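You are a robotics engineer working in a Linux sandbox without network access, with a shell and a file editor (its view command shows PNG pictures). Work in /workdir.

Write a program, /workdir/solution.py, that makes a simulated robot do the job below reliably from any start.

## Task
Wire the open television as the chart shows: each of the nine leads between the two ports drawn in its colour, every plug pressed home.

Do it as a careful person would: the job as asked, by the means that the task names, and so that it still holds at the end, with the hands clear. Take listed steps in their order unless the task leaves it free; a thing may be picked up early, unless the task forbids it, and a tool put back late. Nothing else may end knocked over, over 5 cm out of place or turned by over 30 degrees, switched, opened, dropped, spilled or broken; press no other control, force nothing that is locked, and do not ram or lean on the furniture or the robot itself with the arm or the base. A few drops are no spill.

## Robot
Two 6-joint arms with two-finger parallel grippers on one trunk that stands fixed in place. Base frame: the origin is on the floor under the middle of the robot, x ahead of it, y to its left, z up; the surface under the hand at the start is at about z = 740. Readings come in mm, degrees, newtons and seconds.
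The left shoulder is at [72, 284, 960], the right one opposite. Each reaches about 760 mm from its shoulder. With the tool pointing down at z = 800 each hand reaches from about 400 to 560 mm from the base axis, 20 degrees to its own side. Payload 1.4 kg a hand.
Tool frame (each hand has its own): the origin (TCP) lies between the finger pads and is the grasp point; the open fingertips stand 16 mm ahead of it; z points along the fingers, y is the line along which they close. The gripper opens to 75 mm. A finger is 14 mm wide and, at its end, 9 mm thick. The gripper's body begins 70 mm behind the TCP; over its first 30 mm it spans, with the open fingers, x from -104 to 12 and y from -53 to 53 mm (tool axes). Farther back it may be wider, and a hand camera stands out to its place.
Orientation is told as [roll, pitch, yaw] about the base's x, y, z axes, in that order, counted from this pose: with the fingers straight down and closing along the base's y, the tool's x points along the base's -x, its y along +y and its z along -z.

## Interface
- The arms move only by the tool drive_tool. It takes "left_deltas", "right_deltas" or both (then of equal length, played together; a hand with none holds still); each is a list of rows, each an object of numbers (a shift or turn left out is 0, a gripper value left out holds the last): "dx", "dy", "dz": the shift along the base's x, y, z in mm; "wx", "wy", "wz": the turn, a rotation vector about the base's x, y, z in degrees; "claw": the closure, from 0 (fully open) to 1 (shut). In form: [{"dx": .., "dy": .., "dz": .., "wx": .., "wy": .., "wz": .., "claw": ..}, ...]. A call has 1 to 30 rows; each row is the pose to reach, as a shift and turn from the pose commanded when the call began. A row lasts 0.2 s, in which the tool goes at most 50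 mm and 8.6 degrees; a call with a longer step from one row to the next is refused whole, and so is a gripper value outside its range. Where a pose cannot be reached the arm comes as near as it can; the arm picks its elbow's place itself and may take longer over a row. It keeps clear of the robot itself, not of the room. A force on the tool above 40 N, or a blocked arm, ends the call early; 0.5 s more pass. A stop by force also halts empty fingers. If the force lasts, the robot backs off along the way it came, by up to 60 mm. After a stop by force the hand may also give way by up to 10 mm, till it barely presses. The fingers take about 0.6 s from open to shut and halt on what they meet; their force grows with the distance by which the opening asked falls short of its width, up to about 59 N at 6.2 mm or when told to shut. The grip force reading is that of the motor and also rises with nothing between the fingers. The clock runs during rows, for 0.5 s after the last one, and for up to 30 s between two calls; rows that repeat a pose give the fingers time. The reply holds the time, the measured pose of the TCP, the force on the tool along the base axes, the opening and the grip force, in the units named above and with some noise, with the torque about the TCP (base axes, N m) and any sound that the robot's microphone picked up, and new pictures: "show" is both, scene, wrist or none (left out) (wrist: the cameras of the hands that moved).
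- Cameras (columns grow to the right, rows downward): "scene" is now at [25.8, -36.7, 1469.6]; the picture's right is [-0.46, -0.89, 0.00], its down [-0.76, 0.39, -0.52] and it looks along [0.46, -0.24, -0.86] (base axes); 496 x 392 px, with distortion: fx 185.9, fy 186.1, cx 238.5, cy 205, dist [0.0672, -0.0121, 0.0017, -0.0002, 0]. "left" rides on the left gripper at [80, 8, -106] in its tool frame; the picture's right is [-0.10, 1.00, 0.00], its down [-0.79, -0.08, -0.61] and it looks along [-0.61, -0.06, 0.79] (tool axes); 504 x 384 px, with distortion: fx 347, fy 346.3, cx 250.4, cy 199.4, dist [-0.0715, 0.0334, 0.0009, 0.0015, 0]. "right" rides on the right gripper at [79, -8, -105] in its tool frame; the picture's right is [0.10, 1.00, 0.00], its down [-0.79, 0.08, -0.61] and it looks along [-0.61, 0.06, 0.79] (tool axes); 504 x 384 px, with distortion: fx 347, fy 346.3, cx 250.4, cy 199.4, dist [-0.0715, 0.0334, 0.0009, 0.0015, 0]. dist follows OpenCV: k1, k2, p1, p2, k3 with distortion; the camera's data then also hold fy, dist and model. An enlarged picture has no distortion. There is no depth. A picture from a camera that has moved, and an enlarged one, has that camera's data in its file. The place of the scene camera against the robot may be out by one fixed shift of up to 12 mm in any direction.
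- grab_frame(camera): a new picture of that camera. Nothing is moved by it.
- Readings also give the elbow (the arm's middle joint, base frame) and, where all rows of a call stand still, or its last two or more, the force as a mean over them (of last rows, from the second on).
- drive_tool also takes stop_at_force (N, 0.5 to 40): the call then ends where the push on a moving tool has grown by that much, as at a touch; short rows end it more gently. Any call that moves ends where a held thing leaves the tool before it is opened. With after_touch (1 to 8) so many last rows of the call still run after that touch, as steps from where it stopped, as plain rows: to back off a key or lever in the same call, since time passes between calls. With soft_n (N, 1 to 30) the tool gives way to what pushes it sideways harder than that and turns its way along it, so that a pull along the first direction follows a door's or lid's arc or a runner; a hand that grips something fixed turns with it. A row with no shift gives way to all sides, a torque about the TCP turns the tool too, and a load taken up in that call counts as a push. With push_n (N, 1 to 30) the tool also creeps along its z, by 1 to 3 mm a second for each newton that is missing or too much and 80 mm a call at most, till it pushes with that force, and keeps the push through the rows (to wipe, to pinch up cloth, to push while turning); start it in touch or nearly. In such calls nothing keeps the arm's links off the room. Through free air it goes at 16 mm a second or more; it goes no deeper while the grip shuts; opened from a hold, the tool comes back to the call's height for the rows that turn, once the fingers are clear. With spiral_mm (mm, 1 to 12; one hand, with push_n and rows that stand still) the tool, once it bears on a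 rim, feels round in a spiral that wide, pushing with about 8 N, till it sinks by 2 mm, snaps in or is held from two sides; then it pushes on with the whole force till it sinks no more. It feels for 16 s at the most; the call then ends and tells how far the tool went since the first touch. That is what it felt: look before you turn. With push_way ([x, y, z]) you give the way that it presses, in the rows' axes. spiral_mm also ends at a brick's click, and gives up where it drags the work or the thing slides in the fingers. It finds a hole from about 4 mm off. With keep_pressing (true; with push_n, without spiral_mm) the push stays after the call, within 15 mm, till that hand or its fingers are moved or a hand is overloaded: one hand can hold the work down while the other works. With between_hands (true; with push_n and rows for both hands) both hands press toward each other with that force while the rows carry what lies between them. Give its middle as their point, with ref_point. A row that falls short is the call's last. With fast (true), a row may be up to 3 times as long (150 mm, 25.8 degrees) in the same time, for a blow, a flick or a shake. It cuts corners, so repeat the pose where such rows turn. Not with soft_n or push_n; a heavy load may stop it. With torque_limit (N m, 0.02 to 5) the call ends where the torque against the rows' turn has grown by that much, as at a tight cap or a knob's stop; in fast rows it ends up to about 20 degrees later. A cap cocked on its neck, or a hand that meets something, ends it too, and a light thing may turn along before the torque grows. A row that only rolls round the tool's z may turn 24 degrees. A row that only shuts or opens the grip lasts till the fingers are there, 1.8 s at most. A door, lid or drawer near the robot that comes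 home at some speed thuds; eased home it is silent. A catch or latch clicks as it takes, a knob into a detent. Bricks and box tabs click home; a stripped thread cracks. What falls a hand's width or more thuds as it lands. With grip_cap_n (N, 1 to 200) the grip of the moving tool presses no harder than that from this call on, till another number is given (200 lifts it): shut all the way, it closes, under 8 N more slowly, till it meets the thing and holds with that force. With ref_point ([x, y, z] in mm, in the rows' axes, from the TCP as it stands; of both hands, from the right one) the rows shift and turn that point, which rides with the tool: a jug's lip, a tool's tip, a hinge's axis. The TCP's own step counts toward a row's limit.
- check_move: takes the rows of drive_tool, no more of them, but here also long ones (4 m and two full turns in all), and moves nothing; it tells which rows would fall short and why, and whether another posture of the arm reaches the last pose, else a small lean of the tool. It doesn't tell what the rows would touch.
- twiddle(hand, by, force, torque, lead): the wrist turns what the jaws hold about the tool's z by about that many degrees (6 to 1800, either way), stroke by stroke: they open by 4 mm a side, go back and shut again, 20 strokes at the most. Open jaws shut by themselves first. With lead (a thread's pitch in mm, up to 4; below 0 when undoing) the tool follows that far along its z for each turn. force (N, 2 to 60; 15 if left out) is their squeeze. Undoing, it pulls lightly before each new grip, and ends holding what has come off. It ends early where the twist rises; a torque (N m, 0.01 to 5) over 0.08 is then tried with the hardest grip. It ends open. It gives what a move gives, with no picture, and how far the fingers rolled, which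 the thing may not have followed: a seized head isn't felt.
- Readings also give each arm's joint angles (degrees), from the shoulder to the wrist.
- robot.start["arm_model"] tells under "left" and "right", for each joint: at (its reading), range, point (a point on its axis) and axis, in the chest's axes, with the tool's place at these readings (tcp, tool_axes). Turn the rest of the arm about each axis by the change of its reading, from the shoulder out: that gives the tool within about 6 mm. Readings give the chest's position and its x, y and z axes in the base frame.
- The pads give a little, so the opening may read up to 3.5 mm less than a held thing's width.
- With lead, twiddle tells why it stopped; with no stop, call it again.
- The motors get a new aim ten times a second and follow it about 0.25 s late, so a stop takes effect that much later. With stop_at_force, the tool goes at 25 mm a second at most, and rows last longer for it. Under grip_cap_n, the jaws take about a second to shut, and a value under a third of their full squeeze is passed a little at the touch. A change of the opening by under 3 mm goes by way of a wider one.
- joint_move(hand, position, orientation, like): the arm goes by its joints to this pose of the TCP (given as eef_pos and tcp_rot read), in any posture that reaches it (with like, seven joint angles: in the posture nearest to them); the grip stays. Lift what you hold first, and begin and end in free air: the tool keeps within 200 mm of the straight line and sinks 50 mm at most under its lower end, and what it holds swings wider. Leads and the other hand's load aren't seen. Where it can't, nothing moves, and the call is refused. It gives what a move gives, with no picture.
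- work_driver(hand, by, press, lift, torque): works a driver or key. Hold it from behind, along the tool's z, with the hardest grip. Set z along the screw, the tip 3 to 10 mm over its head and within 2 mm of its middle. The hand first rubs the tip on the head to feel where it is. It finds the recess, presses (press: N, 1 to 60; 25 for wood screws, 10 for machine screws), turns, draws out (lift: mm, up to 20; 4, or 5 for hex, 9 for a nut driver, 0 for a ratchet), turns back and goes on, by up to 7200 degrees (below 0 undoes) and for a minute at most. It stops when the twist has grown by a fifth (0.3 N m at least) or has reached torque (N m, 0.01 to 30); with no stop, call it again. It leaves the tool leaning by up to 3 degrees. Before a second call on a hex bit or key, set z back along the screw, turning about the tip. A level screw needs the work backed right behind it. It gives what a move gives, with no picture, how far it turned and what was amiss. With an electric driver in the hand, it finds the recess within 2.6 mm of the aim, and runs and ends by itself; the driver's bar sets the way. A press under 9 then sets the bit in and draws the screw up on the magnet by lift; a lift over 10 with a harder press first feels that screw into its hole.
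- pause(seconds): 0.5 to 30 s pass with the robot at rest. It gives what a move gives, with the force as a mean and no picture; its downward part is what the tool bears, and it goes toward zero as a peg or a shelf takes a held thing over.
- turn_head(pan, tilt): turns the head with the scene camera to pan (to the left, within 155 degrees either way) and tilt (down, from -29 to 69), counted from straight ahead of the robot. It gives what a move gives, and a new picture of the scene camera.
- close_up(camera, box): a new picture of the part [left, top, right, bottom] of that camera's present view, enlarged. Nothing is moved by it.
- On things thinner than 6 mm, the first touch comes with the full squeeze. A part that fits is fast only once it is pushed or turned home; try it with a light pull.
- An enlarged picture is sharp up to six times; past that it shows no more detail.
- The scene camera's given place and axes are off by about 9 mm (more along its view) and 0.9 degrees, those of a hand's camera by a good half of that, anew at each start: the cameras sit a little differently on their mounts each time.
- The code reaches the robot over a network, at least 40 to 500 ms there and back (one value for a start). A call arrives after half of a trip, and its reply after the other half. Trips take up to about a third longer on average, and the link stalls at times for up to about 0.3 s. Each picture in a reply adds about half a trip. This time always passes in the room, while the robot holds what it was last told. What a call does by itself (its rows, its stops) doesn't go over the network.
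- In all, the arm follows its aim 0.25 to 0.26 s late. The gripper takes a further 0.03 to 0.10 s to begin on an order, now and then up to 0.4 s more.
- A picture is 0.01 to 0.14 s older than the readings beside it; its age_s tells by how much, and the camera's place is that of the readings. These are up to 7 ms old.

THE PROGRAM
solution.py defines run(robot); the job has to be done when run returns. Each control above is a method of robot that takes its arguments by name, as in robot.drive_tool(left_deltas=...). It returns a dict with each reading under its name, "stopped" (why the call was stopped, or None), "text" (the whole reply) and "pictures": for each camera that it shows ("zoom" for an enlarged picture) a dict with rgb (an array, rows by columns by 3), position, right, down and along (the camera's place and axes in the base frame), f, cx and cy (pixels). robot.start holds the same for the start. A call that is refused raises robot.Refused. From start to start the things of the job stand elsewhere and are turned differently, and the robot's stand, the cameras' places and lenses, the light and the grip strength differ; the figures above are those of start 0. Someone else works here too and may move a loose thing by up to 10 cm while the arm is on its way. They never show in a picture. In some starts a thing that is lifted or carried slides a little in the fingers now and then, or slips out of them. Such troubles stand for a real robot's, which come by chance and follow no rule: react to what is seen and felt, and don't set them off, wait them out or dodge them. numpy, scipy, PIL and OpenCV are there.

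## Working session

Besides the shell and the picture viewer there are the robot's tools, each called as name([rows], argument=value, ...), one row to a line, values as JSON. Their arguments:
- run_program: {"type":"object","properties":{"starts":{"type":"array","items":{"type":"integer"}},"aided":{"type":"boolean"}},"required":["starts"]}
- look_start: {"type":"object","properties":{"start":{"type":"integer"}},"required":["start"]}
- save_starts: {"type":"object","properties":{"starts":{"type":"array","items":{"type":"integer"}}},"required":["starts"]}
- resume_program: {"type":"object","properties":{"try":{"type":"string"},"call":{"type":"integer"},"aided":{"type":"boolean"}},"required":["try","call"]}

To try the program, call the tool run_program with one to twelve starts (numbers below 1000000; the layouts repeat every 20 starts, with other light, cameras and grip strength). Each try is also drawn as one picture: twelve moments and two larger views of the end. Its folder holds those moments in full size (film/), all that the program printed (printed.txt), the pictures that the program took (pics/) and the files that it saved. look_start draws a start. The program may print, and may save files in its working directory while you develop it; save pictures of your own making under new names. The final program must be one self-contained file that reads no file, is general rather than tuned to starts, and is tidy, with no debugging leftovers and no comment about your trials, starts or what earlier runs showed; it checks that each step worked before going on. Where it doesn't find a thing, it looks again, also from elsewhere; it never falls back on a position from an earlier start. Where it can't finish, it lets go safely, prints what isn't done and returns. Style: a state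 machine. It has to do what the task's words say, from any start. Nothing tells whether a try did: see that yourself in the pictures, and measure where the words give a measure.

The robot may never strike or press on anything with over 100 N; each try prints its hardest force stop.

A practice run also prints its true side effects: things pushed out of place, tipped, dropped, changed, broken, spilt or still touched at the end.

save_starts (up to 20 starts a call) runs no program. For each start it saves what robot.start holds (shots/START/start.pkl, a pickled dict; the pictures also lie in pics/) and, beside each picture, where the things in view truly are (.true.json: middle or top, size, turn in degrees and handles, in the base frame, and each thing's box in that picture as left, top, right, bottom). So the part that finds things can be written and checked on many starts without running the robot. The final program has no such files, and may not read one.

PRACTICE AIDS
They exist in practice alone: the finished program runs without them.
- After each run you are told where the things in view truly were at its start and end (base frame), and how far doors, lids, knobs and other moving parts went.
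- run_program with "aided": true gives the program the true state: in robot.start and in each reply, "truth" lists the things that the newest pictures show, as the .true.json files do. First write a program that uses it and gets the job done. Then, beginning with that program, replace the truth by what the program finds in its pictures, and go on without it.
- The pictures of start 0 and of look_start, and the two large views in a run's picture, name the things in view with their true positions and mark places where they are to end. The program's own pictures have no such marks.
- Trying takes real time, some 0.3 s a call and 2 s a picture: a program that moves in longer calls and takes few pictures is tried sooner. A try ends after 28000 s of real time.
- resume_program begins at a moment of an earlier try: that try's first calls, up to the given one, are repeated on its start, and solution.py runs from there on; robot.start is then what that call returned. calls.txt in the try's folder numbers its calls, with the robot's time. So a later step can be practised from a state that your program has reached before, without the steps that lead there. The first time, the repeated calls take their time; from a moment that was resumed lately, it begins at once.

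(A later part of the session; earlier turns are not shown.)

```bash
cd /workdir; cat dev/p6_work.py dev/ecommon.py dev/etools.py dev/e21.py; cat dev/v.sh dev/zv.py dev/lg.sh dev/all.py
```

```text
# ---------------------------------------------------------------- handling a plug

PAD = np.array([0.0, 0.0, 12.0])  # where between the fingers a plug is held
TIP_CORNERS = lattice([-7.3, 7.3], [0], [FINGERTIP])
LEANS = np.arange(-40, 31, 5)  # above 0 the fingers point toward the speakers' edge


def grasp_pose(plug, lean, facing, floor):
    """The tool's pose for taking a plug by its sides, with the tongue toward the camera's side (facing 1) or away (-1)."""
    R = rz(heading(-facing * plug[:3, 2])) @ ry(lean) @ DOWN
    T = pose(apply(plug, [0, 0, -PIVOT]) - R @ PAD, R)
    return pose([0, 0, max(floor - apply(T, TIP_CORNERS)[:, 2].min(), 0)]) @ T


def upright(held, tip):
    """The tool's pose that holds the plug straight down with its tip at a point."""
    return pose(tip, DOWN) @ inv(held)


def leans_at(arm, socket):
    """The leans with which an arm can work at a socket."""
    def fits(lean):
        return all(arm.room(pose(mouth(socket) + p, ry(lean) @ DOWN) @ pose(-PAD)) > 1 for p in ([-10, 0, 7], [10, 0, 7], [0, 0, 40]))
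    return np.array([lean for lean in LEANS if fits(lean)])


def wall_gap(tilt, height):
    """How far from a socket's middle a plug's pivot is, at this height, when the tilted plug touches the socket's wall."""
    along = np.linspace(0, 20, 81)
    half = np.interp(along, [0, 1.35, 7.5, 8.3], [1.47, 2.32, 2.32, 4.5])
    s, c = np.sin(np.radians(tilt)), np.cos(np.radians(tilt))
    ahead, level = half * c + (PIVOT - along) * s, height + half * s - (PIVOT - along) * c
    return 6.5 + ahead[level <= max(level.min(), -0.7)].max()


def turn_at_wall(arm, held, socket, leans, angle):
    """Turns a lightly held plug between the fingers to an angle, by pressing its tongue against a socket's wall.

    The arm gives way much, so each step is watched. Gives the plug's pose in the hand as the steps suggest it.
    """
    pivot, side = pivot_of(held), np.sign(angle_of(held) - angle)
    lean = np.clip(side * 35 - angle_of(held), leans.min(), leans.max())
    last_lean = np.clip(side * 18 - angle, leans.min(), leans.max())
    if side * (last_lean - lean) < 0:
        lean = last_lean
    tilt, end = side * (angle_of(held) + lean), max(side * (angle + last_lean), -10)

    def height(tilt):
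        return min(PIVOT * np.cos(np.radians(tilt)) - 7, 8.5)

    def before(gap, up):
        spot = [side * (wall_gap(tilt, height(tilt)) + gap), 0, height(tilt) + up]
        return pose(mouth(socket) + spot, ry(lean) @ DOWN) @ pose(-pivot)

    arm.move(before(6, 25), before(6, 14))
    arm.sight_set(held)
    arm.settle(before(6, 11), 3, 1)
    arm.move(before(6, 1), before(-2, 0), pace=5)
    for _ in range(14):
        if not arm.sight_set(held, near=True):
            break
        x, y, z = apply(arm.tool(), pivot) - mouth(socket)
        tilts = np.arange(tilt, -30, -1)
        tilt = tilts[np.argmax([wall_gap(t, z) <= side * x for t in tilts[:-1]] + [True])]
        left = side * x - wall_gap(end, z)
        trace(arm, f"x {x:.1f} y {y:.1f} z {z:.1f} lean {lean:.0f} tilt {side * tilt:.0f} left {left:.1f}")
        spin = np.clip(last_lean - lean, -16, 16) if tilt < 30 else 0
        if left < 0.9 and abs(last_lean - lean) < 1:
            break
        ahead = np.clip(0.8 * left, -2, 0 if spin else 4)
        arm.shove([-side * ahead, -0.5 * y, 0.6 * (height(min(tilt, 35)) - z)], [0, spin, 0], pivot)
        lean += spin
    here = arm.tool()
    arm.move(pose([side * 7, 0, 1]) @ here, pose([side * 7, 0, 20]) @ here, pace=7)
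    return held_pose(pivot, side * tilt - np.degrees(np.arctan2(-here[0, 2], -here[2, 2])))


def view_held(arm, held):
    """An enlarged picture of the held plug, with the tool's pose."""
    pic = arm.look(apply(arm.tool() @ pose(pivot_of(held), ry(-35)), lattice([-17, 22], [-14, 14], [0])))
    return pic, pic.T @ inv(arm.mount)


def sight_slot(arm, held, socket):
    """Corrects the readings by an enlarged picture of the slot under the held plug. Tells whether it was seen."""
    pic = arm.look(mouth(socket) + lattice([-12, 12], [-13, 13], [0]))
    for part in plug_parts(SOCKETS[socket, 2]):
        pic.hide(apply(arm.tool() @ held, part), 5)
    ray = unit(mouth(socket) - pic.eye)
    frame = pose(mouth(socket), np.column_stack([unit(np.cross([0, 1, 0], ray)), unit(np.cross(ray, np.cross([0, 1, 0], ray))), ray]))
    edges = slot_edges(SOCKETS[[socket]], 0.5)
    edges = np.c_[apply(inv(frame), edges[:, :3]), edges[:, 3:6] @ frame[:3, :3], edges[:, 6:9] @ frame[:3, :3], edges[:, 9:]]
    shifts = lattice(span(5, 0.25), span(5, 0.25), [0]) @ frame[:3, :3].T
    start = pose(shifts[score_shifts(pic, frame, edges, shifts, 6, 1.0).argmax()]) @ frame
    T, share, _ = fit_edges(pic, start, edges, (3, 3, 0, 0, 0, 0), (8, 5, 4), floor=0.1)
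    log("   slot", (frame[:3, 3] - T[:3, 3]).round(2), round(share, 2))
    if share > 0.5:
        arm.correct(frame @ inv(T))
    return share > 0.5


def tip_of(arm, held):
    return apply(arm.tool() @ held, [0, 0, 0])


def wiggle(arm, poses, strength=1.4):
    """Goes slowly through the poses, shaking the joints so that their friction doesn't lead the tool astray."""
    track = [arm.as_read(T) for T in poses]
    return arm.follow([arm.shaken(T, strength * (-1) ** k) for k, T in enumerate(track)] + track[-1:])

import pickle
def setup(robot):
    rig=Rig(robot);L,R=rig.arms['left'],rig.arms['right']
    L.move(pose([300,250,1000],DOWN),pose([100,580,1000],DOWN))
    rig.call('turn_head',pan=-5,tilt=62)
    pic=rig.picture('scene')
    T,share,d=locate_set(pic,pose([270,-20,788]),reach=120,yaws=span(12,3),spread=(20,20,10,1,1,5))
    log('set',show(T),share);rig.base=inv(T)
    return rig,L,R
_call=Rig.call
def call(self,control,**k):
    self.calls=getattr(self,'calls',0)+1
    self.last=_call(self,control,**k);return self.last
Rig.call=call
def trs(rig,col): return [(t['centre'],t['yaw'],t['tilt']) for t in rig.last.get('truth',[]) if t['name']==col+' plug']
def held_truth(arm,col):
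    ts=trs(arm.rig,col);p=arm.read()[:3,3]
    return min(ts,key=lambda t:norm(t[0]-p)) if ts else None
def true_plug(rig,things,col,i=0):
    t=sorted([t for t in things if t['name']==col+' plug'],key=lambda t:t['centre'][0])[i];a=rz(t['yaw'])@[0,-1 if i==0 else 1,0]
    return rig.base@pose(np.array(t['centre'])+12*a,rz(heading(-a))@ry(-90))
DATA=[]
def zoomhand(arm,col,w,tag='',H=None):
    pic=arm.look(apply(arm.tool(),lattice([-20,16],[-16,16],[0,38])))
    t=held_truth(arm,col)
    DATA.append(dict(n=arm.rig.calls,tag=tag,col=col,w=w,H=H,mount=arm.mount,tool=arm.tool(),base=arm.rig.base,truth=t,opening=float(arm.get('grip_width')),rgb=pic.rgb,f=pic.f,c=pic.c))
    pickle.dump(DATA,open('data.pkl','wb'));log('   zoom',arm.rig.calls,tag,t)
    return t
def pick(arm,P,col,w,lean=25,force=2,u=5,side=0,flip=False):
    def grasp(P):
        a=unit(P[:3,2]*[1,1,0]);R=rz(heading(a if flip else -a))@ry(-lean if flip else lean)@DOWN
        return pose(apply(P,[0,side,-15.5])-u*a-[0,0,4.5],R)@pose([-7.3 if flip else 7.3,0,-FINGERTIP])
    arm.move(pose([0,0,110])@grasp(P),pose([0,0,50])@grasp(P),opening=w+8)
    for h,reach in ((50,30),(18,6)):
        pic=arm.look(apply(P,lattice([0],[-reach-12,reach+12],[-24-reach,reach])))
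        G=[pose(P[:3,3],rz(a)@P[:3,:3]) for a in (-6,0,6)]
        P,sh,d=fit_plug(pic,G,lattice(span(reach,1.5),span(reach,1.5),[-8,0,8] if h>20 else [0]),col,w,(10,10,10,3,3,3))
        log('plug',P[:3,3],heading(P[:3,2]),round(sh,2))
        arm.settle(pose([0,0,18 if h>20 else 10])@grasp(P),2)
    arm.move(pose([0,0,-5])@grasp(P),pace=5)
    for k in range(3):
        assert arm.grip(0,force)>5
        if arm.get('grip_force')<4: break
        arm.grip(w+5)
    T=arm.tool();low=apply(T,lattice([-7.3,7.3],[0],[16]))[:,2].min()
    a=unit(P[:3,2]*[1,1,0]);c=apply(P,[0,0,-12]);log('floor by touch',low,'by sight',c[2]-4.5);c[2]=low+4.5
    H=inv(T)@pose(c+12*a,rz(heading(-a))@ry(-90))
    al=np.degrees(np.arctan2(H[0,2],H[2,2]));H=pose(H[:3,3]*[1,0,1],ry(al));log('H',show(H))
    zoomhand(arm,col,w,'picked',H)
    arm.move(pose([0,0,40])@T)
    return H
def alpha(H): return np.degrees(np.arctan2(H[0,2],H[2,2]))
RP=16.5
def turned(H,a):
    c=apply(H,[0,0,-RP]);return pose(c,ry(a))@pose([0,0,RP])
def pivot(arm,H,col,w,S,lean,end=0,force=2,ztip=-6.5,zoom=False):
    Rm=ry(lean)@DOWN;c=apply(H,[0,0,-RP]);th=alpha(H)+lean;s=np.sign(th-end)
    def centre(t):
        t=np.radians(s*t);return S+[s*(6.5+2.5*np.cos(t)+(RP-1)*np.sin(t)),0,ztip+RP*np.cos(t)]
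    def at(p): return pose(p-Rm@c,Rm)
    arm.move(at(centre(th)+[4*s,0,35]));arm.sight_set(H)
    arm.settle(at(centre(th)+[4*s,0,0]),1.2)
    ts=np.linspace(th,end,30);arc=np.array([centre(t) for t in ts]);lead=6
    now=th
    for k in range(12):
        nxt=end if abs(now-end)<14 else now-14*s
        arm.move(at(centre(nxt)-[lead*s,0,0]),pace=2.5)
        p=apply(arm.tool(),c);new=ts[np.argmin(abs(arc[:,0]-p[0]))]
        t=zoomhand(arm,col,w,'pivot') if zoom else held_truth(arm,col)
        log('     piv',round(nxt),'lead',round(lead,1),'geom',round(new),p-centre(new),'true',t and t[2])
        if abs(new-end)<5: break
        lead+=np.clip(0.7*s*(p[0]-centre(nxt)[0]),0,4) if abs(now-new)<9 else 0
        now=new
    T=arm.tool();arm.move(pose([4*s,0,2])@T,pose([4*s,0,16])@T,pace=8);arm.grip(0,200)
    return turned(H,new-lean)
def insert(arm,H,S,gap=3):
    G=pose(S,DOWN)@inv(H);assert arm.room(G)>0
    arm.move(pose([0,0,12])@G);arm.sight_set(H)
    arm.settle(pose([0,0,gap])@G,0.8,4)
    tr=[arm.shaken(arm.as_read(pose([0,0,gap-0.7*(k+1)])@G),1.4*(-1)**k) for k in range(28)]
    t=arm.follow(tr+[arm.as_read(pose([0,0,gap-19.6])@G)])
    log('  tip',apply(arm.tool()@H,[0,0,0])-S,'snap' in t)
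    return G,t
TRAYS={0:(388,-165),2:(391,-218),3:(382,-165),4:(350,-215),5:(407,-176),7:(346,-215),9:(338,-165),11:(401,-225),12:(393,-123),13:(340,-167),14:(336,-171),17:(334,-169),18:(347,-130),19:(338,-115)}
ORDER='yellow blue brown green white pink purple red orange'.split()
def layout(things):
    t=[t for t in things if t['name']=='yellow lead'][0]
    return min(TRAYS,key=lambda k:norm(np.array(TRAYS[k])-t['centre'][:2])),t
def tray_plug(rig,things,col,far):
    t=[t for t in things if t['name']=='yellow plug'][0];y=layout(things)[1];R=rz(t['yaw']+90)
    c=np.array(y['centre'])+R@[113*(1 if far else -1),-35*ORDER.index(col),2];a=R@[1 if far else -1,0,0]
    return rig.base@pose(c+12*a,rz(heading(-a))@ry(-90))
def alpha_true(arm,col,expect):
    t=held_truth(arm,col)
    if t is None: return expect,None
    z=(inv(arm.rig.base)@arm.tool())[:3,2];lean=np.degrees(np.arctan2(-arm.tool()[0,2],-arm.tool()[2,2]))
    return min([t[2]-lean,-t[2]-lean],key=lambda a:abs(a-expect)),t
def keep(arm,pic,tool,col,w,H,tag,al,t):
    DATA.append(dict(n=arm.rig.calls,tag=tag,col=col,w=w,H=H,mount=arm.mount,tool=tool,base=arm.rig.base,truth=t,alpha=al,opening=float(arm.get('grip_width')),rgb=pic.rgb,f=pic.f,c=pic.c))
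    pickle.dump(DATA,open('data.pkl','wb'))
def check(arm,H,col,w,tag,expect):
    pic,tool=view_held(arm,H);al,t=alpha_true(arm,col,expect);keep(arm,pic,tool,col,w,H,tag,al,t)
    E,sc=measure_held([(pic,tool)],H,np.arange(-20,90,.5),2,col,w)
    log('   held',arm.rig.calls,tag,'true %.0f est %.0f'%(al,angle_of(E)),round(sc,2),t)
    return al,(pic,tool)
def grab(arm,P,col,w,lean,facing,side=0,fit=True,caps=(1.5,)):
    floor=top_of(FLOORS,P[:3,3])
    G=lambda P:grasp_pose(P@pose([0,side,0]),lean,facing,P[2,3]-4.5 if floor<-40 else floor)
    log('grab room',arm.room(G(P)))
    arm.move(pose([0,0,120])@G(P),pose([0,0,50])@G(P),opening=w+8)
    for h,reach in ((50,30),(18,6)):
        pic=arm.look(apply(P,lattice([0],[-reach-12,reach+12],[-24-reach,reach])))
        if fit:
            Gs=[pose(P[:3,3],rz(a)@P[:3,:3]) for a in (-6,0,6)]
            P,sh,d=fit_plug(pic,Gs,lattice(span(reach,1.5),span(reach,1.5),[-8,0,8] if h>20 else [0]),col,w,(10,10,10,3,3,3))
            log('plug',P[:3,3],heading(P[:3,2]),round(sh,2))
        else:
            DATA.append(dict(n=arm.rig.calls,tag='lying',col=col,w=w,P=P,T=pic.T,rgb=pic.rgb,f=pic.f,c=pic.c,mask=pic.mask));arm.sight_set()
        arm.settle(pose([0,0,18 if h>20 else 10])@G(P),2,2)
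    flat=abs(P[2,2])<0.2
    arm.move(pose([0,0,-5 if flat else -1])@G(P),pace=5)
    for cap in caps:
        arm.grip(w+8);t=arm.rig.reply['clock']
        for k in range(4):
            light=float(arm.grip(0,cap))
            if light<w+0.6: break
        log('GRIP',cap,k,round(arm.rig.reply['clock']-t,1),light,arm.get('grip_force'))
    assert light>5
    H=inv(arm.tool())@P;al=angle_of(H)
    if flat:
        T=arm.tool();low=apply(T,TIP_CORNERS)[:,2].min();c=apply(P,[0,0,-PIVOT]);log('floor by touch',low,'by sight',c[2]-4.5);c[2]=low+4.5
        H=held_pose(apply(inv(T),c)*[1,0,1],al)
    else: H=held_pose(pivot_of(H)*[1,0,1],al)
    log('H',pivot_of(H),al)
    check(arm,H,col,w,'picked',al)
    return H,light
JOBS={0:('yellow',5,1,1),2:('green',4,1,2),3:('blue',9,-1,1.5),4:('brown',8,-1,1),5:('white',13,1,1.5),7:('green',12,-1,2),9:('blue',13,1,2),11:('yellow',0,-1,1.5),12:('brown',8,1,1.5),13:('white',9,-1,1),14:('yellow',1,1,2),17:('brown',12,1,1)}
def run(robot):
    rig=Rig(robot);L,R=rig.arms['left'],rig.arms['right'];things=robot.start['truth']
    L.move(pose([300,250,1000],DOWN),pose([100,580,1000],DOWN))
    rig.call('turn_head',pan=-5,tilt=62);pic=rig.picture('scene')
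    T,share,d=locate_set(pic,pose([270,-20,788]),reach=120,yaws=span(12,3),spread=(20,20,4,1,1,5));log('set',show(T),share);rig.base=inv(T)
    k=layout(things)[0];col,s1,facing,cap=JOBS[k];w=dict(yellow=11,green=11,brown=14,blue=18,white=18)[col];log('layout',k,JOBS[k]);COL[0]=col
    R.move(R.eased(pose([80,-20,130],DOWN)));R.sight_set()
    H,light=grab(R,tray_plug(rig,things,col,facing<0),col,w,30 if facing>0 else -38,facing,side=-2*(col=='yellow')*facing,caps=(1,1.5,2,3,1,1.5,2,cap))
    T=R.tool();Ls=leans_at(R,s1);log('leans',Ls.min(),Ls.max())
    R.move(pose([0,0,30])@T,R.eased(pose(T[:3,3]*[1,1,0]+[70*facing,0,190],DOWN)),R.eased(pose(mouth(s1)+[100*facing,0,170],DOWN)),R.eased(pose(mouth(s1)+[10*facing,0,60],DOWN)),pace=25)
    R.sight_set(H)
    for want in (15,35,5,25,-10,12):
        if abs(want-angle_of(H))<6: continue
        log('TURN from %.0f to %.0f'%(angle_of(H),want))
        H=turn_at_wall(R,H,s1,Ls,want);ex=angle_of(H);obs=[]
        for lean,p in ((Ls.min()+5,[0,0,45]),(Ls.max()-5,[0,25,32])):
            R.move(pose(mouth(s1)+p,ry(np.clip(lean,-25,10))@DOWN)@pose(-pivot_of(H)),pace=10);R.sight_set(H,near=True)
            pic,tool=view_held(R,H);t=held_truth(R,col)
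            if t is None or R.get('grip_width')<5: log('LOST');return
            obs.append((np.degrees(np.arctan2(-tool[0,2],-tool[2,2])),t,pic,tool))
        A=np.arange(-100,100,.5);err=sum((abs(A+l)-t[2])**2 for l,t,_,_ in obs);al=A[err.argmin()]
        for l,t,pic,tool in obs: keep(R,pic,tool,col,w,H,'turned',al,t)
        log('TURNED wanted %.0f thought %.0f true %.1f'%(want,ex,al),round(err.min(),1),R.get('grip_width'),R.get('grip_force'))
        H=held_pose(pivot_of(H),al)
        if abs(al)>80: return
#!/bin/bash
# v.sh run cols scale pics...
cd /workdir; d=$(ls -d runs/$1*); cols=$2; sc=$3; shift 3
python - $d $cols $sc "$@" <<'P'
import sys,glob
from PIL import Image,ImageDraw
d,cols,sc=sys.argv[1],int(sys.argv[2]),float(sys.argv[3]);al=sorted(glob.glob(d+'/pics/*.png'));fs=[]
for a in sys.argv[4:]:
    if a.startswith('t'): fs+=al[-int(a[1:]):]
    elif '-' in a: lo,hi=map(int,a.split('-'));fs+=[f for f in al if lo<=int(f.split('/')[-1].split('_')[0])<=hi]
    else: fs+=[f for f in al if int(f.split('/')[-1].split('_')[0])==int(a)]
w,h=int(504*sc),int(384*sc);W=Image.new('RGB',(w*cols,h*((len(fs)+cols-1)//cols)))
for i,f in enumerate(fs):
    im=Image.open(f).convert('RGB').resize((w,h),Image.LANCZOS);ImageDraw.Draw(im).text((3,3),f.split('/')[-1][:-4],fill='red');W.paste(im,(w*(i%cols),h*(i//cols)))
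W.save('dev/a.png')
P
from all import *
import sys,glob
ims=[];cols=int(sys.argv[2])
for a in sys.argv[3:]:
    s,r=(a.split(':')+['0-9999'])[:2];lo,hi=map(int,r.split('-'))
    for d in pickle.load(open(f'../runs/{sys.argv[1]}_start{s}/data.pkl','rb')):
        if lo<=d['n']<=hi:
            im=cv2.resize(d['rgb'][:,90:414],None,fx=.55,fy=.55,interpolation=cv2.INTER_AREA);cv2.putText(im,f"{s}:{d['n']} {d['tag'][:4]} {d.get('alpha',0):.0f}",(2,205),0,0.45,(255,0,0),1,cv2.LINE_AA);ims.append(im)
mont(ims,cols)
#!/bin/bash
# lg.sh run pattern maxchars starts...
r=$1;p=$2;m=$3;shift 3
for s in "$@"; do echo "== $s"; grep -E "$p" /workdir/runs/${r}_start$s/log.txt | sed 's/array//g;s/np.float64//g;s/np.True_/T/g' | sed -E 's/([0-9]\.[0-9]{2})[0-9]+/\1/g' | cut -c1-130 | tr -s ' ' | tr '\n' ';' | cut -c1-$m; echo; done
import glob,os
for _f in sorted(glob.glob(os.path.dirname(os.path.abspath(__file__))+'/p[0-8]_*.py')): exec(compile(open(_f).read(),_f,'exec'))
from dv import load,mont,pickle,rpy2R,json
np.set_printoptions(precision=2,suppress=True,linewidth=170)
def show(T): return np.r_[T[:3,3],turn_of(T[:3,:3])].round(2)
def dots(pic,P,k=1,col=(255,0,0),im=None):
    im=cv2.resize(pic.rgb,None,fx=k,fy=k,interpolation=cv2.INTER_CUBIC) if im is None else im
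    for u in pic.project(P): cv2.circle(im,tuple(((u+.5)*k*16-8).astype(int)),12,col,-1,cv2.LINE_AA,4)
    return im
```

```bash
cd /workdir; ls runs/028_start0/ runs/028_start0/pics | head -40; dev/v.sh 028_start0 2 1.6 4-9
```

```text
runs/028_start0/:
calls.txt
data.pkl
film
film.png
log.txt
pics
printed.txt
solution.py

runs/028_start0/pics:
000_left.json
000_left.png
000_right.json
000_right.png
000_scene.json
000_scene.png
004_scene.json
004_scene.png
005_scene.json
005_scene.png
006_zoom.json
006_zoom.png
007_zoom.json
007_zoom.png
008_zoom.json
008_zoom.png
011_right.json
011_right.png
013_zoom.json
013_zoom.png
016_zoom.json
016_zoom.png
021_zoom.json
021_zoom.png
025_right.json
025_right.png
026_zoom.json
026_zoom.png
028_right.json
```

View /workdir/dev/a.png

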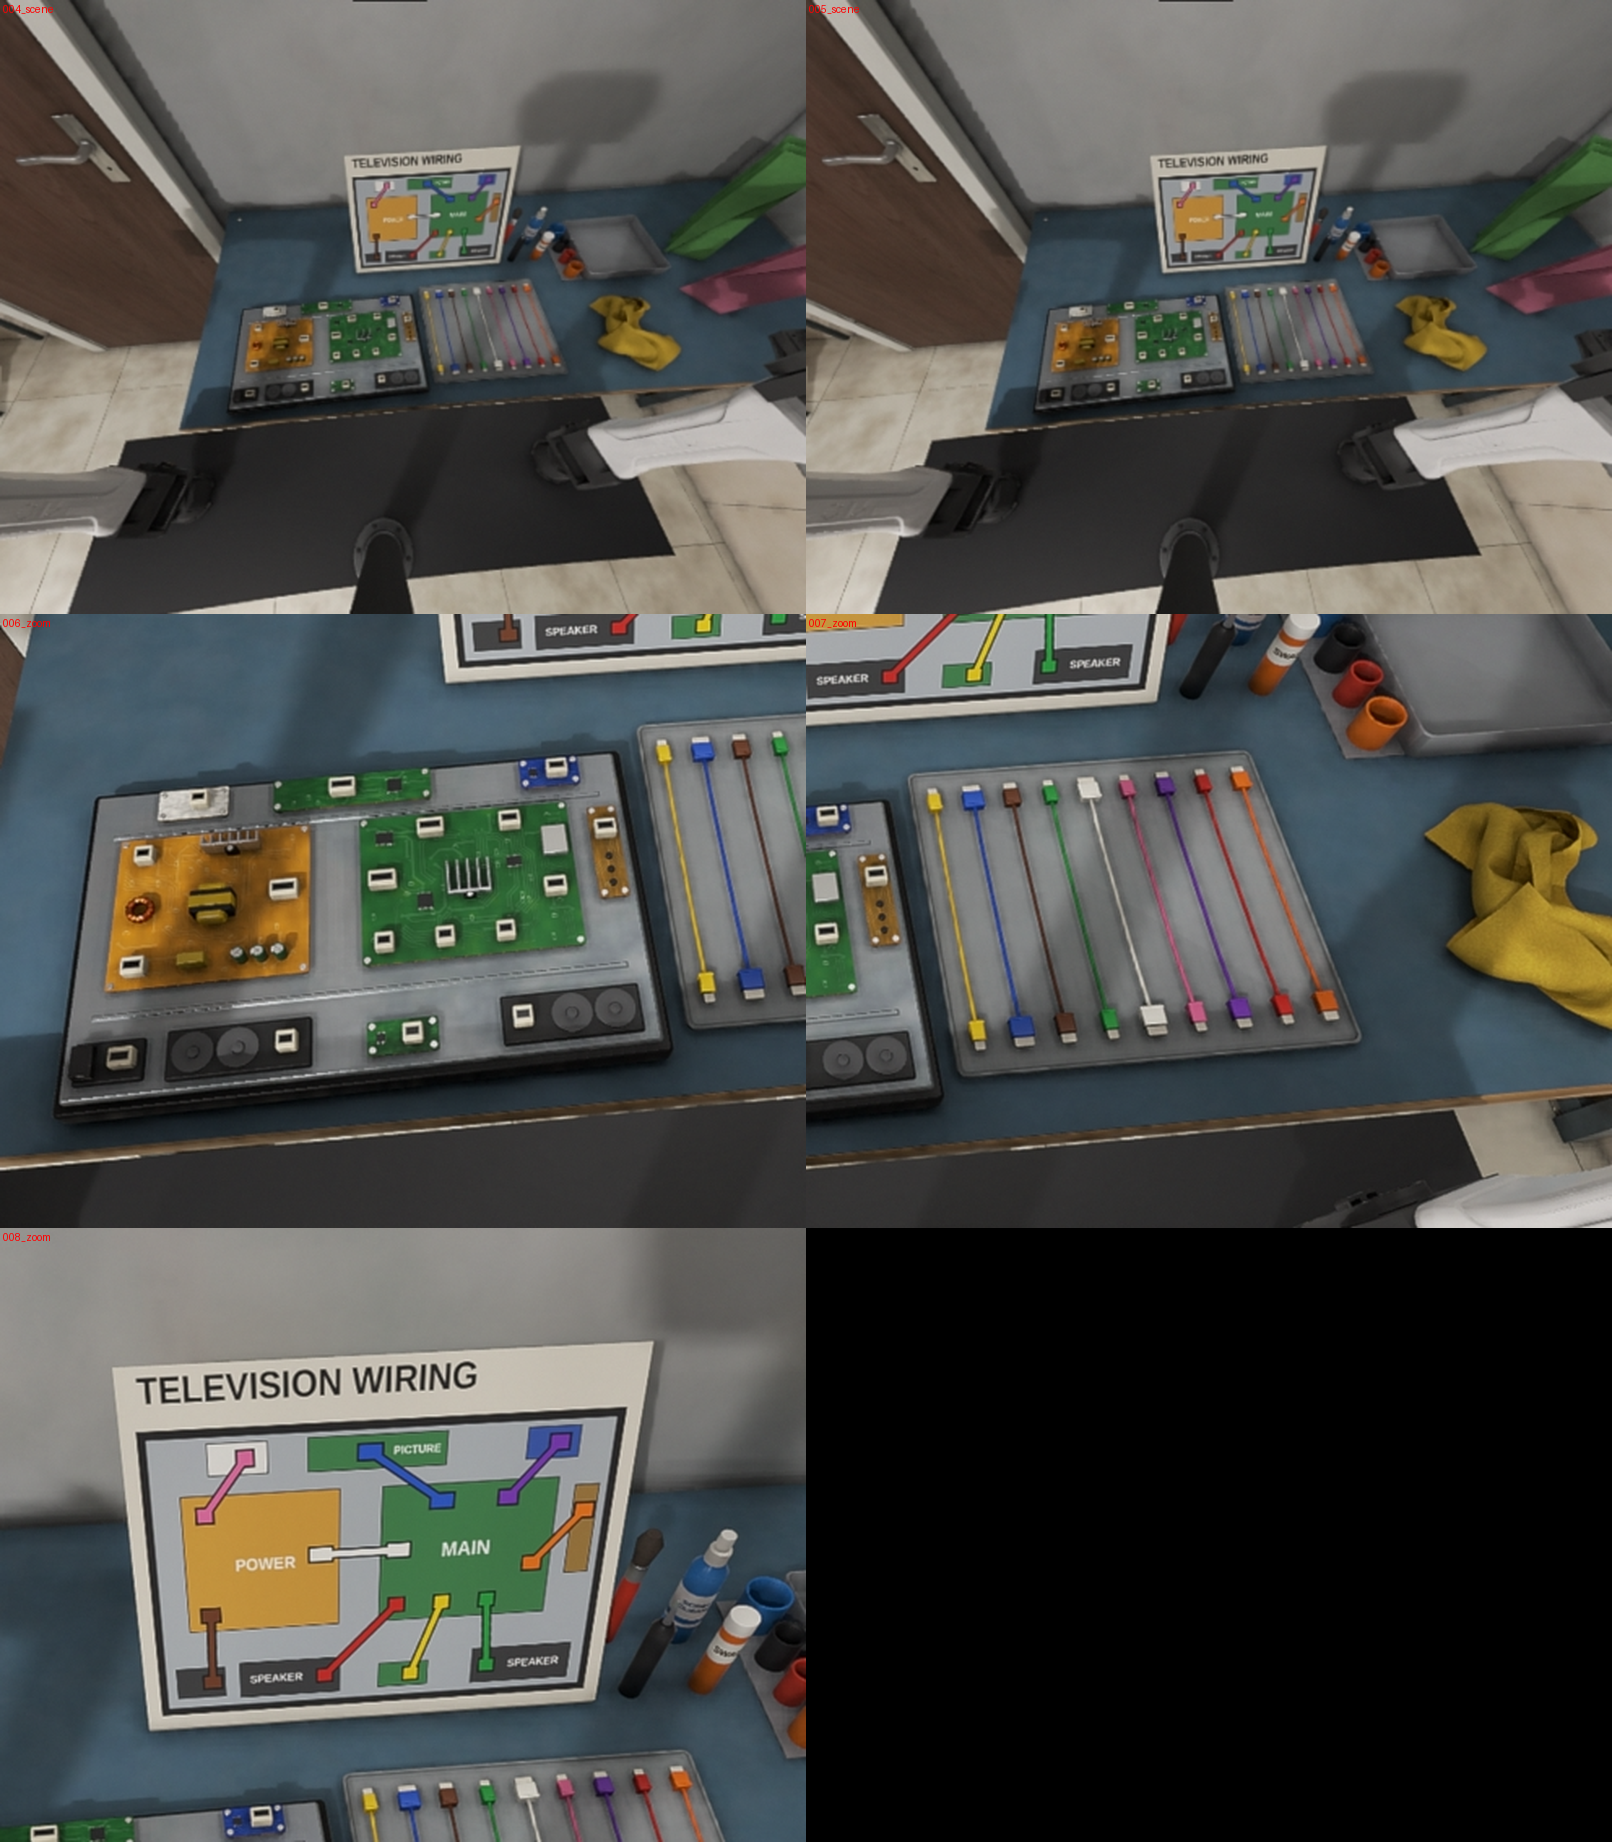

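```bash
cd /workdir/dev; cat reach.py; python reach.py 2>&1 | head -60; cat e20.py | head -150
```

```text
from all import *
L=pickle.load(open('layouts.pkl','rb'))
def room(h,T): return min(joint_margin(h,T)-5,(clearance(h,T)-10)/2)
def rng(h,base,S):
    ok=[l for l in range(-40,31,5) if all(room(h,base@pose([S[0],S[1],z],ry(l)@DOWN)@pose([1.5,0,-12.3]))>0 for z in (9,35))]
    return f"{ok[0]:3d}:{ok[-1]:3d}" if ok else "   -   "
print('    ',' '.join(f"{int(x):3d},{int(y):3d}" for x,y,w in SOCKETS))
for k in (0,2,9,11,13,19,1,8,15,16):
    for h in ('right','left'): print(f"{k:2d}",h[0],' '.join(rng(h,L[k][0],S) for S in SOCKETS))
       0,  0  -4, 80   0,170   0,286  70,  6  70, 52  70, 98  70,284 104,-36 124, 98 124,174 152,-82 168, -6 168, 58 166,284 215,-50 215,128 215,244
 0 r -20: 30 -20: 25 -20:  5    -    -35: 20 -30: 15 -30:  5    -    -40: 15 -40: -5 -40:-20 -40: 10 -40:  0 -40: -5    -    -40: -5 -40:-30    -   
 0 l -20: 30 -20: 30 -20: 30 -10: 30 -30: 15 -30: 20 -30: 25 -25: 30 -40:  0 -40: 15 -40: 20 -40:-20 -40: -5 -40:  5 -40: 20 -40:-25 -40:  5 -40: 10
 2 r -30: 20 -30: 10 -25: -5    -    -40: 10 -40:  0 -40: -5    -    -40:  5 -40:-15 -40:-35 -40:  0 -40:-10 -40:-20    -    -40:-15 -40:-40    -   
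 2 l -30: 15 -25: 25 -25: 30 -25: 30 -40:  0 -40: 10 -40: 15 -40: 25 -40:-15 -40:  5 -40: 10 -40:-35 -40:-20 -40:-10 -40:  5 -40:-40 -40:-10 -40: -5
 9 r -20: 30 -15: 30 -20: 15    -    -20: 30 -20: 25 -20: 20    -    -25: 30 -30: 10 -35:-10 -40: 25 -40: 15 -40:  5    -    -40: 10 -40:-15    -   
 9 l -20: 30 -15: 30 -20: 30  10: 30 -20: 25 -20: 30 -20: 30 -20: 30 -25: 10 -30: 25 -35: 25 -40:-10 -40:  5 -40: 10 -40: 25 -40:-15 -40: 10 -40: 15
11 r -20: 30 -20: 20 -20:  0    -    -40: 15 -40: 10 -40:  5    -    -40: 15 -40: -5 -40:-25 -40: 10 -40:  0 -40:-10    -    -40: -5 -40:-35    -   
11 l -20: 15 -20: 25 -20: 30 -20: 30 -40:  5 -40: 10 -40: 15 -40: 25 -40:-10 -40:  5 -40: 10 -40:-30 -40:-15 -40: -5 -40: 10 -40:-35 -40:-10 -40:  0
13 r -10: 30 -15: 30 -20: 10    -    -20: 30 -20: 25 -20: 20    -    -20: 30 -35:  5 -40:-20 -40: 25 -40: 15 -40:  5    -    -40: 10 -40:-20    -   
13 l -10: 30 -15: 30 -20: 30   0: 30 -20: 25 -20: 30 -20: 30 -25: 30 -25: 15 -40: 20 -40: 25 -40: -5 -40:  5 -40: 10 -40: 20 -40:-10 -40: 10 -40: 10
19 r -20: 25 -20: 10    -       -    -25: 10 -20:  0 -20:-15    -    -40: 10 -40:-25    -    -40: 10 -40: -5 -40:-20    -    -40:-10    -       -   
19 l -20: 30 -20: 30  -5: 30   0: 30 -25: 30 -20: 30 -20: 30 -20: 30 -40: 20 -40: 25 -40: 30 -40:  5 -40: 10 -40: 15 -40: 20 -40:  0 -40: 10 -40: 15
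 1 r    -       -       -       -       -       -       -       -       -       -       -       -       -       -       -       -       -       -   
 1 l -20: 30    -       -       -    -25: 30 -20: 30  15: 30 -10: 30 -40: 30 -20: 30 -20: 30 -40: 30 -40: 30 -40: 30 -40: 30 -40: 20 -30: 25 -40: 25
 8 r    -       -       -       -       -       -       -       -       -       -       -       -       -       -       -       -       -       -   
 8 l -20: 30  30: 30    -       -    -40: 30 -25: 30 -20: 30 -20: 30 -40: 30 -25: 30 -20: 30 -40: 20 -40: 25 -40: 25 -40: 25 -40: 15 -40: 20 -40: 20
15 r -40:-40    -       -       -       -       -       -       -       -       -       -       -       -       -       -       -       -       -   
15 l -30: 30 -15: 30    -     10: 30 -40: 30 -40: 30 -25: 30 -25: 30 -40: 30 -40: 30 -20: 30 -40: 15 -40: 20 -40: 20 -40: 20 -40: 10 -40: 15 -40: 15
16 r    -       -       -       -       -       -       -       -       -       -       -       -       -       -       -       -       -       -   
16 l    -       -       -      0: 30  -5: 30    -       -    -30: 30 -20: 30 -10: 30 -10: 30 -40: 30 -35: 30 -20: 30 -40: 30 -40: 25 -20: 30 -40: 25
TRAYS={0:(388,-165),2:(391,-218),3:(382,-165),4:(350,-215),5:(407,-176),7:(346,-215),9:(338,-165),11:(401,-225),12:(393,-123),13:(340,-167),14:(336,-171),17:(334,-169),18:(347,-130),19:(338,-115)}
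ORDER='yellow blue brown green white pink purple red orange'.split()
def layout(things):
    t=[t for t in things if t['name']=='yellow lead'][0]
    return min(TRAYS,key=lambda k:norm(np.array(TRAYS[k])-t['centre'][:2])),t
def tray_plug(rig,things,col,far):
    t=[t for t in things if t['name']=='yellow plug'][0];y=layout(things)[1];R=rz(t['yaw']+90)
    c=np.array(y['centre'])+R@[113*(1 if far else -1),-35*ORDER.index(col),2];a=R@[1 if far else -1,0,0]
    return rig.base@pose(c+12*a,rz(heading(-a))@ry(-90))
def alpha_true(arm,col,expect):
    t=held_truth(arm,col)
    if t is None: return expect,None
    z=(inv(arm.rig.base)@arm.tool())[:3,2];lean=np.degrees(np.arctan2(-arm.tool()[0,2],-arm.tool()[2,2]))
    return min([t[2]-lean,-t[2]-lean],key=lambda a:abs(a-expect)),t
def keep(arm,pic,tool,col,w,H,tag,al,t):
    DATA.append(dict(n=arm.rig.calls,tag=tag,col=col,w=w,H=H,mount=arm.mount,tool=tool,base=arm.rig.base,truth=t,alpha=al,opening=float(arm.get('grip_width')),rgb=pic.rgb,f=pic.f,c=pic.c))
    pickle.dump(DATA,open('data.pkl','wb'))
def check(arm,H,col,w,tag,expect):
    pic,tool=view_held(arm,H);al,t=alpha_true(arm,col,expect);keep(arm,pic,tool,col,w,H,tag,al,t)
    E,sc=measure_held([(pic,tool)],H,np.arange(-20,90,.5),2,col,w)
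    log('   held',arm.rig.calls,tag,'true %.0f est %.0f'%(al,angle_of(E)),round(sc,2),t)
    return al,(pic,tool)
def grab(arm,P,col,w,lean,facing,side=0,fit=True):
    floor=top_of(FLOORS,P[:3,3])
    G=lambda P:grasp_pose(P@pose([0,side,0]),lean,facing,P[2,3]-4.5 if floor<-40 else floor)
    log('grab room',arm.room(G(P)))
    arm.move(pose([0,0,120])@G(P),pose([0,0,50])@G(P),opening=w+8)
    for h,reach in ((50,30),(18,6)):
        pic=arm.look(apply(P,lattice([0],[-reach-12,reach+12],[-24-reach,reach])))
        if fit:
            Gs=[pose(P[:3,3],rz(a)@P[:3,:3]) for a in (-6,0,6)]
            P,sh,d=fit_plug(pic,Gs,lattice(span(reach,1.5),span(reach,1.5),[-8,0,8] if h>20 else [0]),col,w,(10,10,10,3,3,3))
            log('plug',P[:3,3],heading(P[:3,2]),round(sh,2))
        else:
            DATA.append(dict(n=arm.rig.calls,tag='lying',col=col,w=w,P=P,T=pic.T,rgb=pic.rgb,f=pic.f,c=pic.c,mask=pic.mask));arm.sight_set()
        arm.settle(pose([0,0,18 if h>20 else 10])@G(P),2,2)
    flat=abs(P[2,2])<0.2
    arm.move(pose([0,0,-5 if flat else -1])@G(P),pace=5)
    for k in range(3):
        light=float(arm.grip(0,2))
        if arm.get('grip_force')<4: break
        arm.grip(w+5)
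    assert light>5
    H=inv(arm.tool())@P;al=angle_of(H)
    if flat:
        T=arm.tool();low=apply(T,TIP_CORNERS)[:,2].min();c=apply(P,[0,0,-PIVOT]);log('floor by touch',low,'by sight',c[2]-4.5);c[2]=low+4.5
        H=held_pose(apply(inv(T),c)*[1,0,1],al)
    else: H=held_pose(pivot_of(H)*[1,0,1],al)
    log('H',pivot_of(H),al)
    check(arm,H,col,w,'picked',al)
    return H,light
def stand(arm,H,col,w,sock,station):
    L=leans_at(arm,sock);Ls=leans_at(arm,station);lo,hi=max(-L.max(),-3),min(-L.min(),35);want=np.clip(10,lo+5,hi-5);lead=3
    log('leans',L.min(),L.max(),Ls.min(),Ls.max(),'want',want)
    for k in range(7):
        al=angle_of(H)
        if max(lo,want-8)<=al<=min(hi,want+8): return H
        s=np.sign(want-al)*-1;gap=abs(al-want)
        lean=np.clip(s*min(45,gap+15)-al,Ls.min(),Ls.max());t0=s*(al+lean);t1=max(t0-gap,0)
        push_upright(arm,H,station,lean,t1,lead)
        H=held_pose(pivot_of(H),s*t1-lean)
        arm.move(pose(mouth(station)+[4,0,32],ry(np.clip(-angle_of(H),Ls.min(),Ls.max()))@DOWN)@pose(-pivot_of(H)));arm.sight_set(H)
        new,v=check(arm,H,col,w,'push',(al+angle_of(H))/2 if t1<3 else angle_of(H))
        log('PUSH lean %.0f tilt %.0f -> %.0f wanted %.0f lead %.1f'%(lean,t0,s*(new+lean),t1,lead))
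        lead=np.clip(lead+0.7*(PIVOT-1)*(np.sin(np.radians(s*(new+lean)))-np.sin(np.radians(t1))),0,12)
        H=held_pose(pivot_of(H),new)
    return None
def plug_in(arm,H,col,w,sock,mode):
    S=mouth(sock);arm.grip(0,200);views=[]
    for h in (40,12):
        arm.move(upright(H,S+[0,0,h]));arm.sight_set(H);al,v=check(arm,H,col,w,'hover',angle_of(H));views.append(v)
    H,sc=measure_held(views,H,al+span(1,.5),2,col,w);log('H',pivot_of(H),angle_of(H),sc)
    sight_slot(arm,H,sock)
    arm.settle(upright(H,S+[0,4.5,3]),1.5,2)
    wiggle(arm,[upright(H,S+[0,4.5,3-k]) for k in range(1,9)])
    arm.sight_set(H);sight_slot(arm,H,sock)
    tip=tip_of(arm,H);ray=unit(tip-(arm.tool()@arm.mount)[:3,3]);d=-tip[2]/ray[2];log('TOUCH tip',tip-S,'depth',round(d,1))
    H=inv(arm.tool())@pose(d*ray*[1,0,1])@arm.tool()@H;log('H',pivot_of(H))
    for k in range(4):
        if mode==0 or k:
            for j in range(3):
                arm.settle(upright(H,S+[0,0,2]),1,1);sight_slot(arm,H,sock);e=tip_of(arm,H)-S;log('   hover',e.round(2))
                if abs(e[0])<0.7 and abs(e[1])<0.5: break
            t=wiggle(arm,[upright(H,S+[0,0,2-0.6*k]) for k in range(1,17)])
        else:
            e=tip_of(arm,H)-S
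            t=wiggle(arm,[upright(H,S+[0,y,-3]) for y in np.r_[np.linspace(4.5,-3,16),0]]+[upright(H,S+[0,0,z]) for z in (-4,-5,-6,-7,-8)])
        sight_slot(arm,H,sock);e=tip_of(arm,H)-S;log('   down',e.round(1),'snap' in t,held_truth(arm,col))
        if 'snap' not in t and e[2]<-1.5:
            t=wiggle(arm,[upright(H,S+[0,0,-8-1.5*k]) for k in range(1,15)],2);log('   pressed',(tip_of(arm,H)-S).round(1),'snap' in t)
        log('INSERT',k,mode,'snap' in t)
        if 'snap' in t: break
        arm.move(upright(H,S+[0,0,5]));arm.sight_set(H)
    arm.move(upright(H,S+[0,0,-8]));arm.grip(w+18);arm.move(upright(H,S+[0,0,40]),upright(H,S+[0,0,130]),pace=20)
    return 'snap' in t
def lay(arm,H,tip,sock,facing):
    S=mouth(sock);u=unit((tip-S)*[1,1,0]);lean=-facing*10
    def at(p,yaw): return pose(p,rz(yaw)@ry(lean)@DOWN)@pose(-pivot_of(H))
    T=arm.tool();back=unit(-(T@H)[:3,2]*[1,1,0]);yaw=wrap(heading(facing*u));p=apply(T,pivot_of(H));y0=wrap(heading(facing*back))
    goals=[pose([0,0,25])@T,at(p+back*30+[0,0,110],y0),at((p+back*80)*[1,1,0]+[0,0,195],y0),at(tip*[1,1,0]-75*u+[0,0,195],yaw)]
    log('lay room',[round(arm.room(G)) for G in goals]);arm.move(*goals,pace=25)
    D=norm((tip-S)[:2])
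    goals=[at(tip+[0,0,r*np.sin(np.radians(a))]-u*r*np.cos(np.radians(a)),yaw) for a,r in ((67,198),(55,205),(40,210),(25,212))]+[at(S+[0,0,35],0)]
    log('lay room',[round(arm.room(G)) for G in goals]);arm.move(*goals,pace=15)
def other(rig,col,sock):
    ts=[(apply(rig.base,c),y,t) for c,y,t in trs(rig,col)];ts=[t for t in ts if norm(t[0]-mouth(sock))>30]
    return ts[0] if ts else None
JOBS={0:('yellow',1,5,(185,90),0),2:('green',0,4,(175,-90),1),3:('blue',13,16,(-20,20),0),4:('purple',15,12,(20,-30),1),5:('red',6,2,(215,200),0),7:('orange',8,11,(250,100),1),
 9:('white',9,10,(300,60),0),11:('yellow',1,5,(180,135),1),12:('brown',8,11,(260,60),0),13:('pink',4,0,(230,130),1),14:('purple',12,15,(10,120),0),17:('green',4,0,(200,150),1)}
def run(robot):
    rig=Rig(robot);L,R=rig.arms['left'],rig.arms['right'];things=robot.start['truth']
    L.move(pose([300,250,1000],DOWN),pose([100,580,1000],DOWN));R.move(pose([100,-600,1000],DOWN))
    rig.call('turn_head',pan=-5,tilt=62);pic=rig.picture('scene')
    for box in ((130,160,290,286),(240,150,400,276),(190,70,350,196)): rig.picture('scene',box)
    T,share,d=locate_set(pic,pose([270,-20,788]),reach=120,yaws=span(12,3),spread=(20,20,4,1,1,5));log('set',show(T),share);rig.base=inv(T)
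    k=layout(things)[0];col,s1,s2,tip,mode=JOBS[k];w=SOCKETS[s1,2];log('layout',k,JOBS[k])
    facing=1 if tip[0]>SOCKETS[s1,0] else -1
    tip=mouth(s1)+unit(np.r_[tip,0]-mouth(s1))*200;tip[2]=top_of(FLOORS,tip)
    R.move(pose([60,-250,200],DOWN),pose([100,0,140],DOWN));R.sight_set()
    H,light=grab(R,tray_plug(rig,things,col,facing<0),col,w,25 if facing>0 else -35,facing,side=-2*(col=='yellow')*facing)
    hard=mode==1
    if hard: R.grip(0,200)
    lay(R,H,tip,s1,facing);R.sight_set(H)
    al,v=check(R,H,col,w,'carried',angle_of(H));H=held_pose(pivot_of(H),al)
    if hard:
        for o in (-1.5,-0.8,-0.4,0,0.4):
            R.grip(light+o);log('RELAX',o,R.get('grip_width'),R.get('grip_force'))
            if R.get('grip_force')<4: break
    H=stand(R,H,col,w,s1,s1)
    if H is None: return
    if not plug_in(R,H,col,w,s1,mode): return
    R.move(pose(tip*[1,1,0]+[-10,0,140],ry(-15)@DOWN),opening=60);R.sight_set()
    B=other(rig,col,s1);log('B',B,'meant tip',tip)
    if B is None: return
    V=inv(rig.base);sety=heading(V[:3,0]);a=rz(B[1]-sety)@[0,1,0];a=a*np.sign(a@(B[0]-mouth(s1)));P=pose(B[0],rz(heading(-a))@ry(-B[2]+180 if 0 else 0))
    Rm=rz(heading(-a))@ry(B[2]-180);P=pose(B[0],Rm)@pose([0,0,12]);floor=top_of(FLOORS,P[:3,3]);log('B tip',P[:3,3],P[:3,2],floor)
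    pic=R.look(apply(P,lattice([0],[-50,50],[-60,40])));DATA.append(dict(n=rig.calls,tag='lying',col=col,w=w,P=P,T=pic.T,rgb=pic.rgb,f=pic.f,c=pic.c,mask=pic.mask))
    P[2,3]=floor+(4.5 if B[2]>80 else 2)
    lean=[l for l in ((25,20,15,10,5,0,-10,-20) if facing<0 else (-35,-30,-25,-20,-10)) if R.room(grasp_pose(P,l,-facing,floor))>0]
    if not lean: log('no reach');return
    Gs=[pose(P[:3,3],rz(a)@P[:3,:3]) for a in (-6,0,6)]
    P,sh,d=fit_plug(pic,Gs,lattice(span(24,1.5),span(24,1.5),[0]),col,w,(3,10,3,3,3,3));log('B fit',P[:3,3],sh)
    H,light=grab(R,P,col,w,lean[0],-facing)
    T=R.tool();R.move(pose([0,0,50])@T,pose(mouth(s2)+[0,0,50],ry(-10)@DOWN),pace=20);R.sight_set(H)
    al,v=check(R,H,col,w,'carried',angle_of(H));H=held_pose(pivot_of(H),al)
    H=stand(R,H,col,w,s2,s2)
    if H is None: return
    plug_in(R,H,col,w,s2,1-mode);R.move(pose([100,0,170],DOWN));R.look();R.move(pose([60,-350,200],DOWN));rig.picture('scene',(130,160,290,286))
```

```bash
cd /workdir/dev; python zv.py 029 10 0 3 4 5 9 13 2>&1 | tail -3; python -c "
from PIL import Image; print(Image.open('a.png').size)"
```

```text
(1780, 1477)
```

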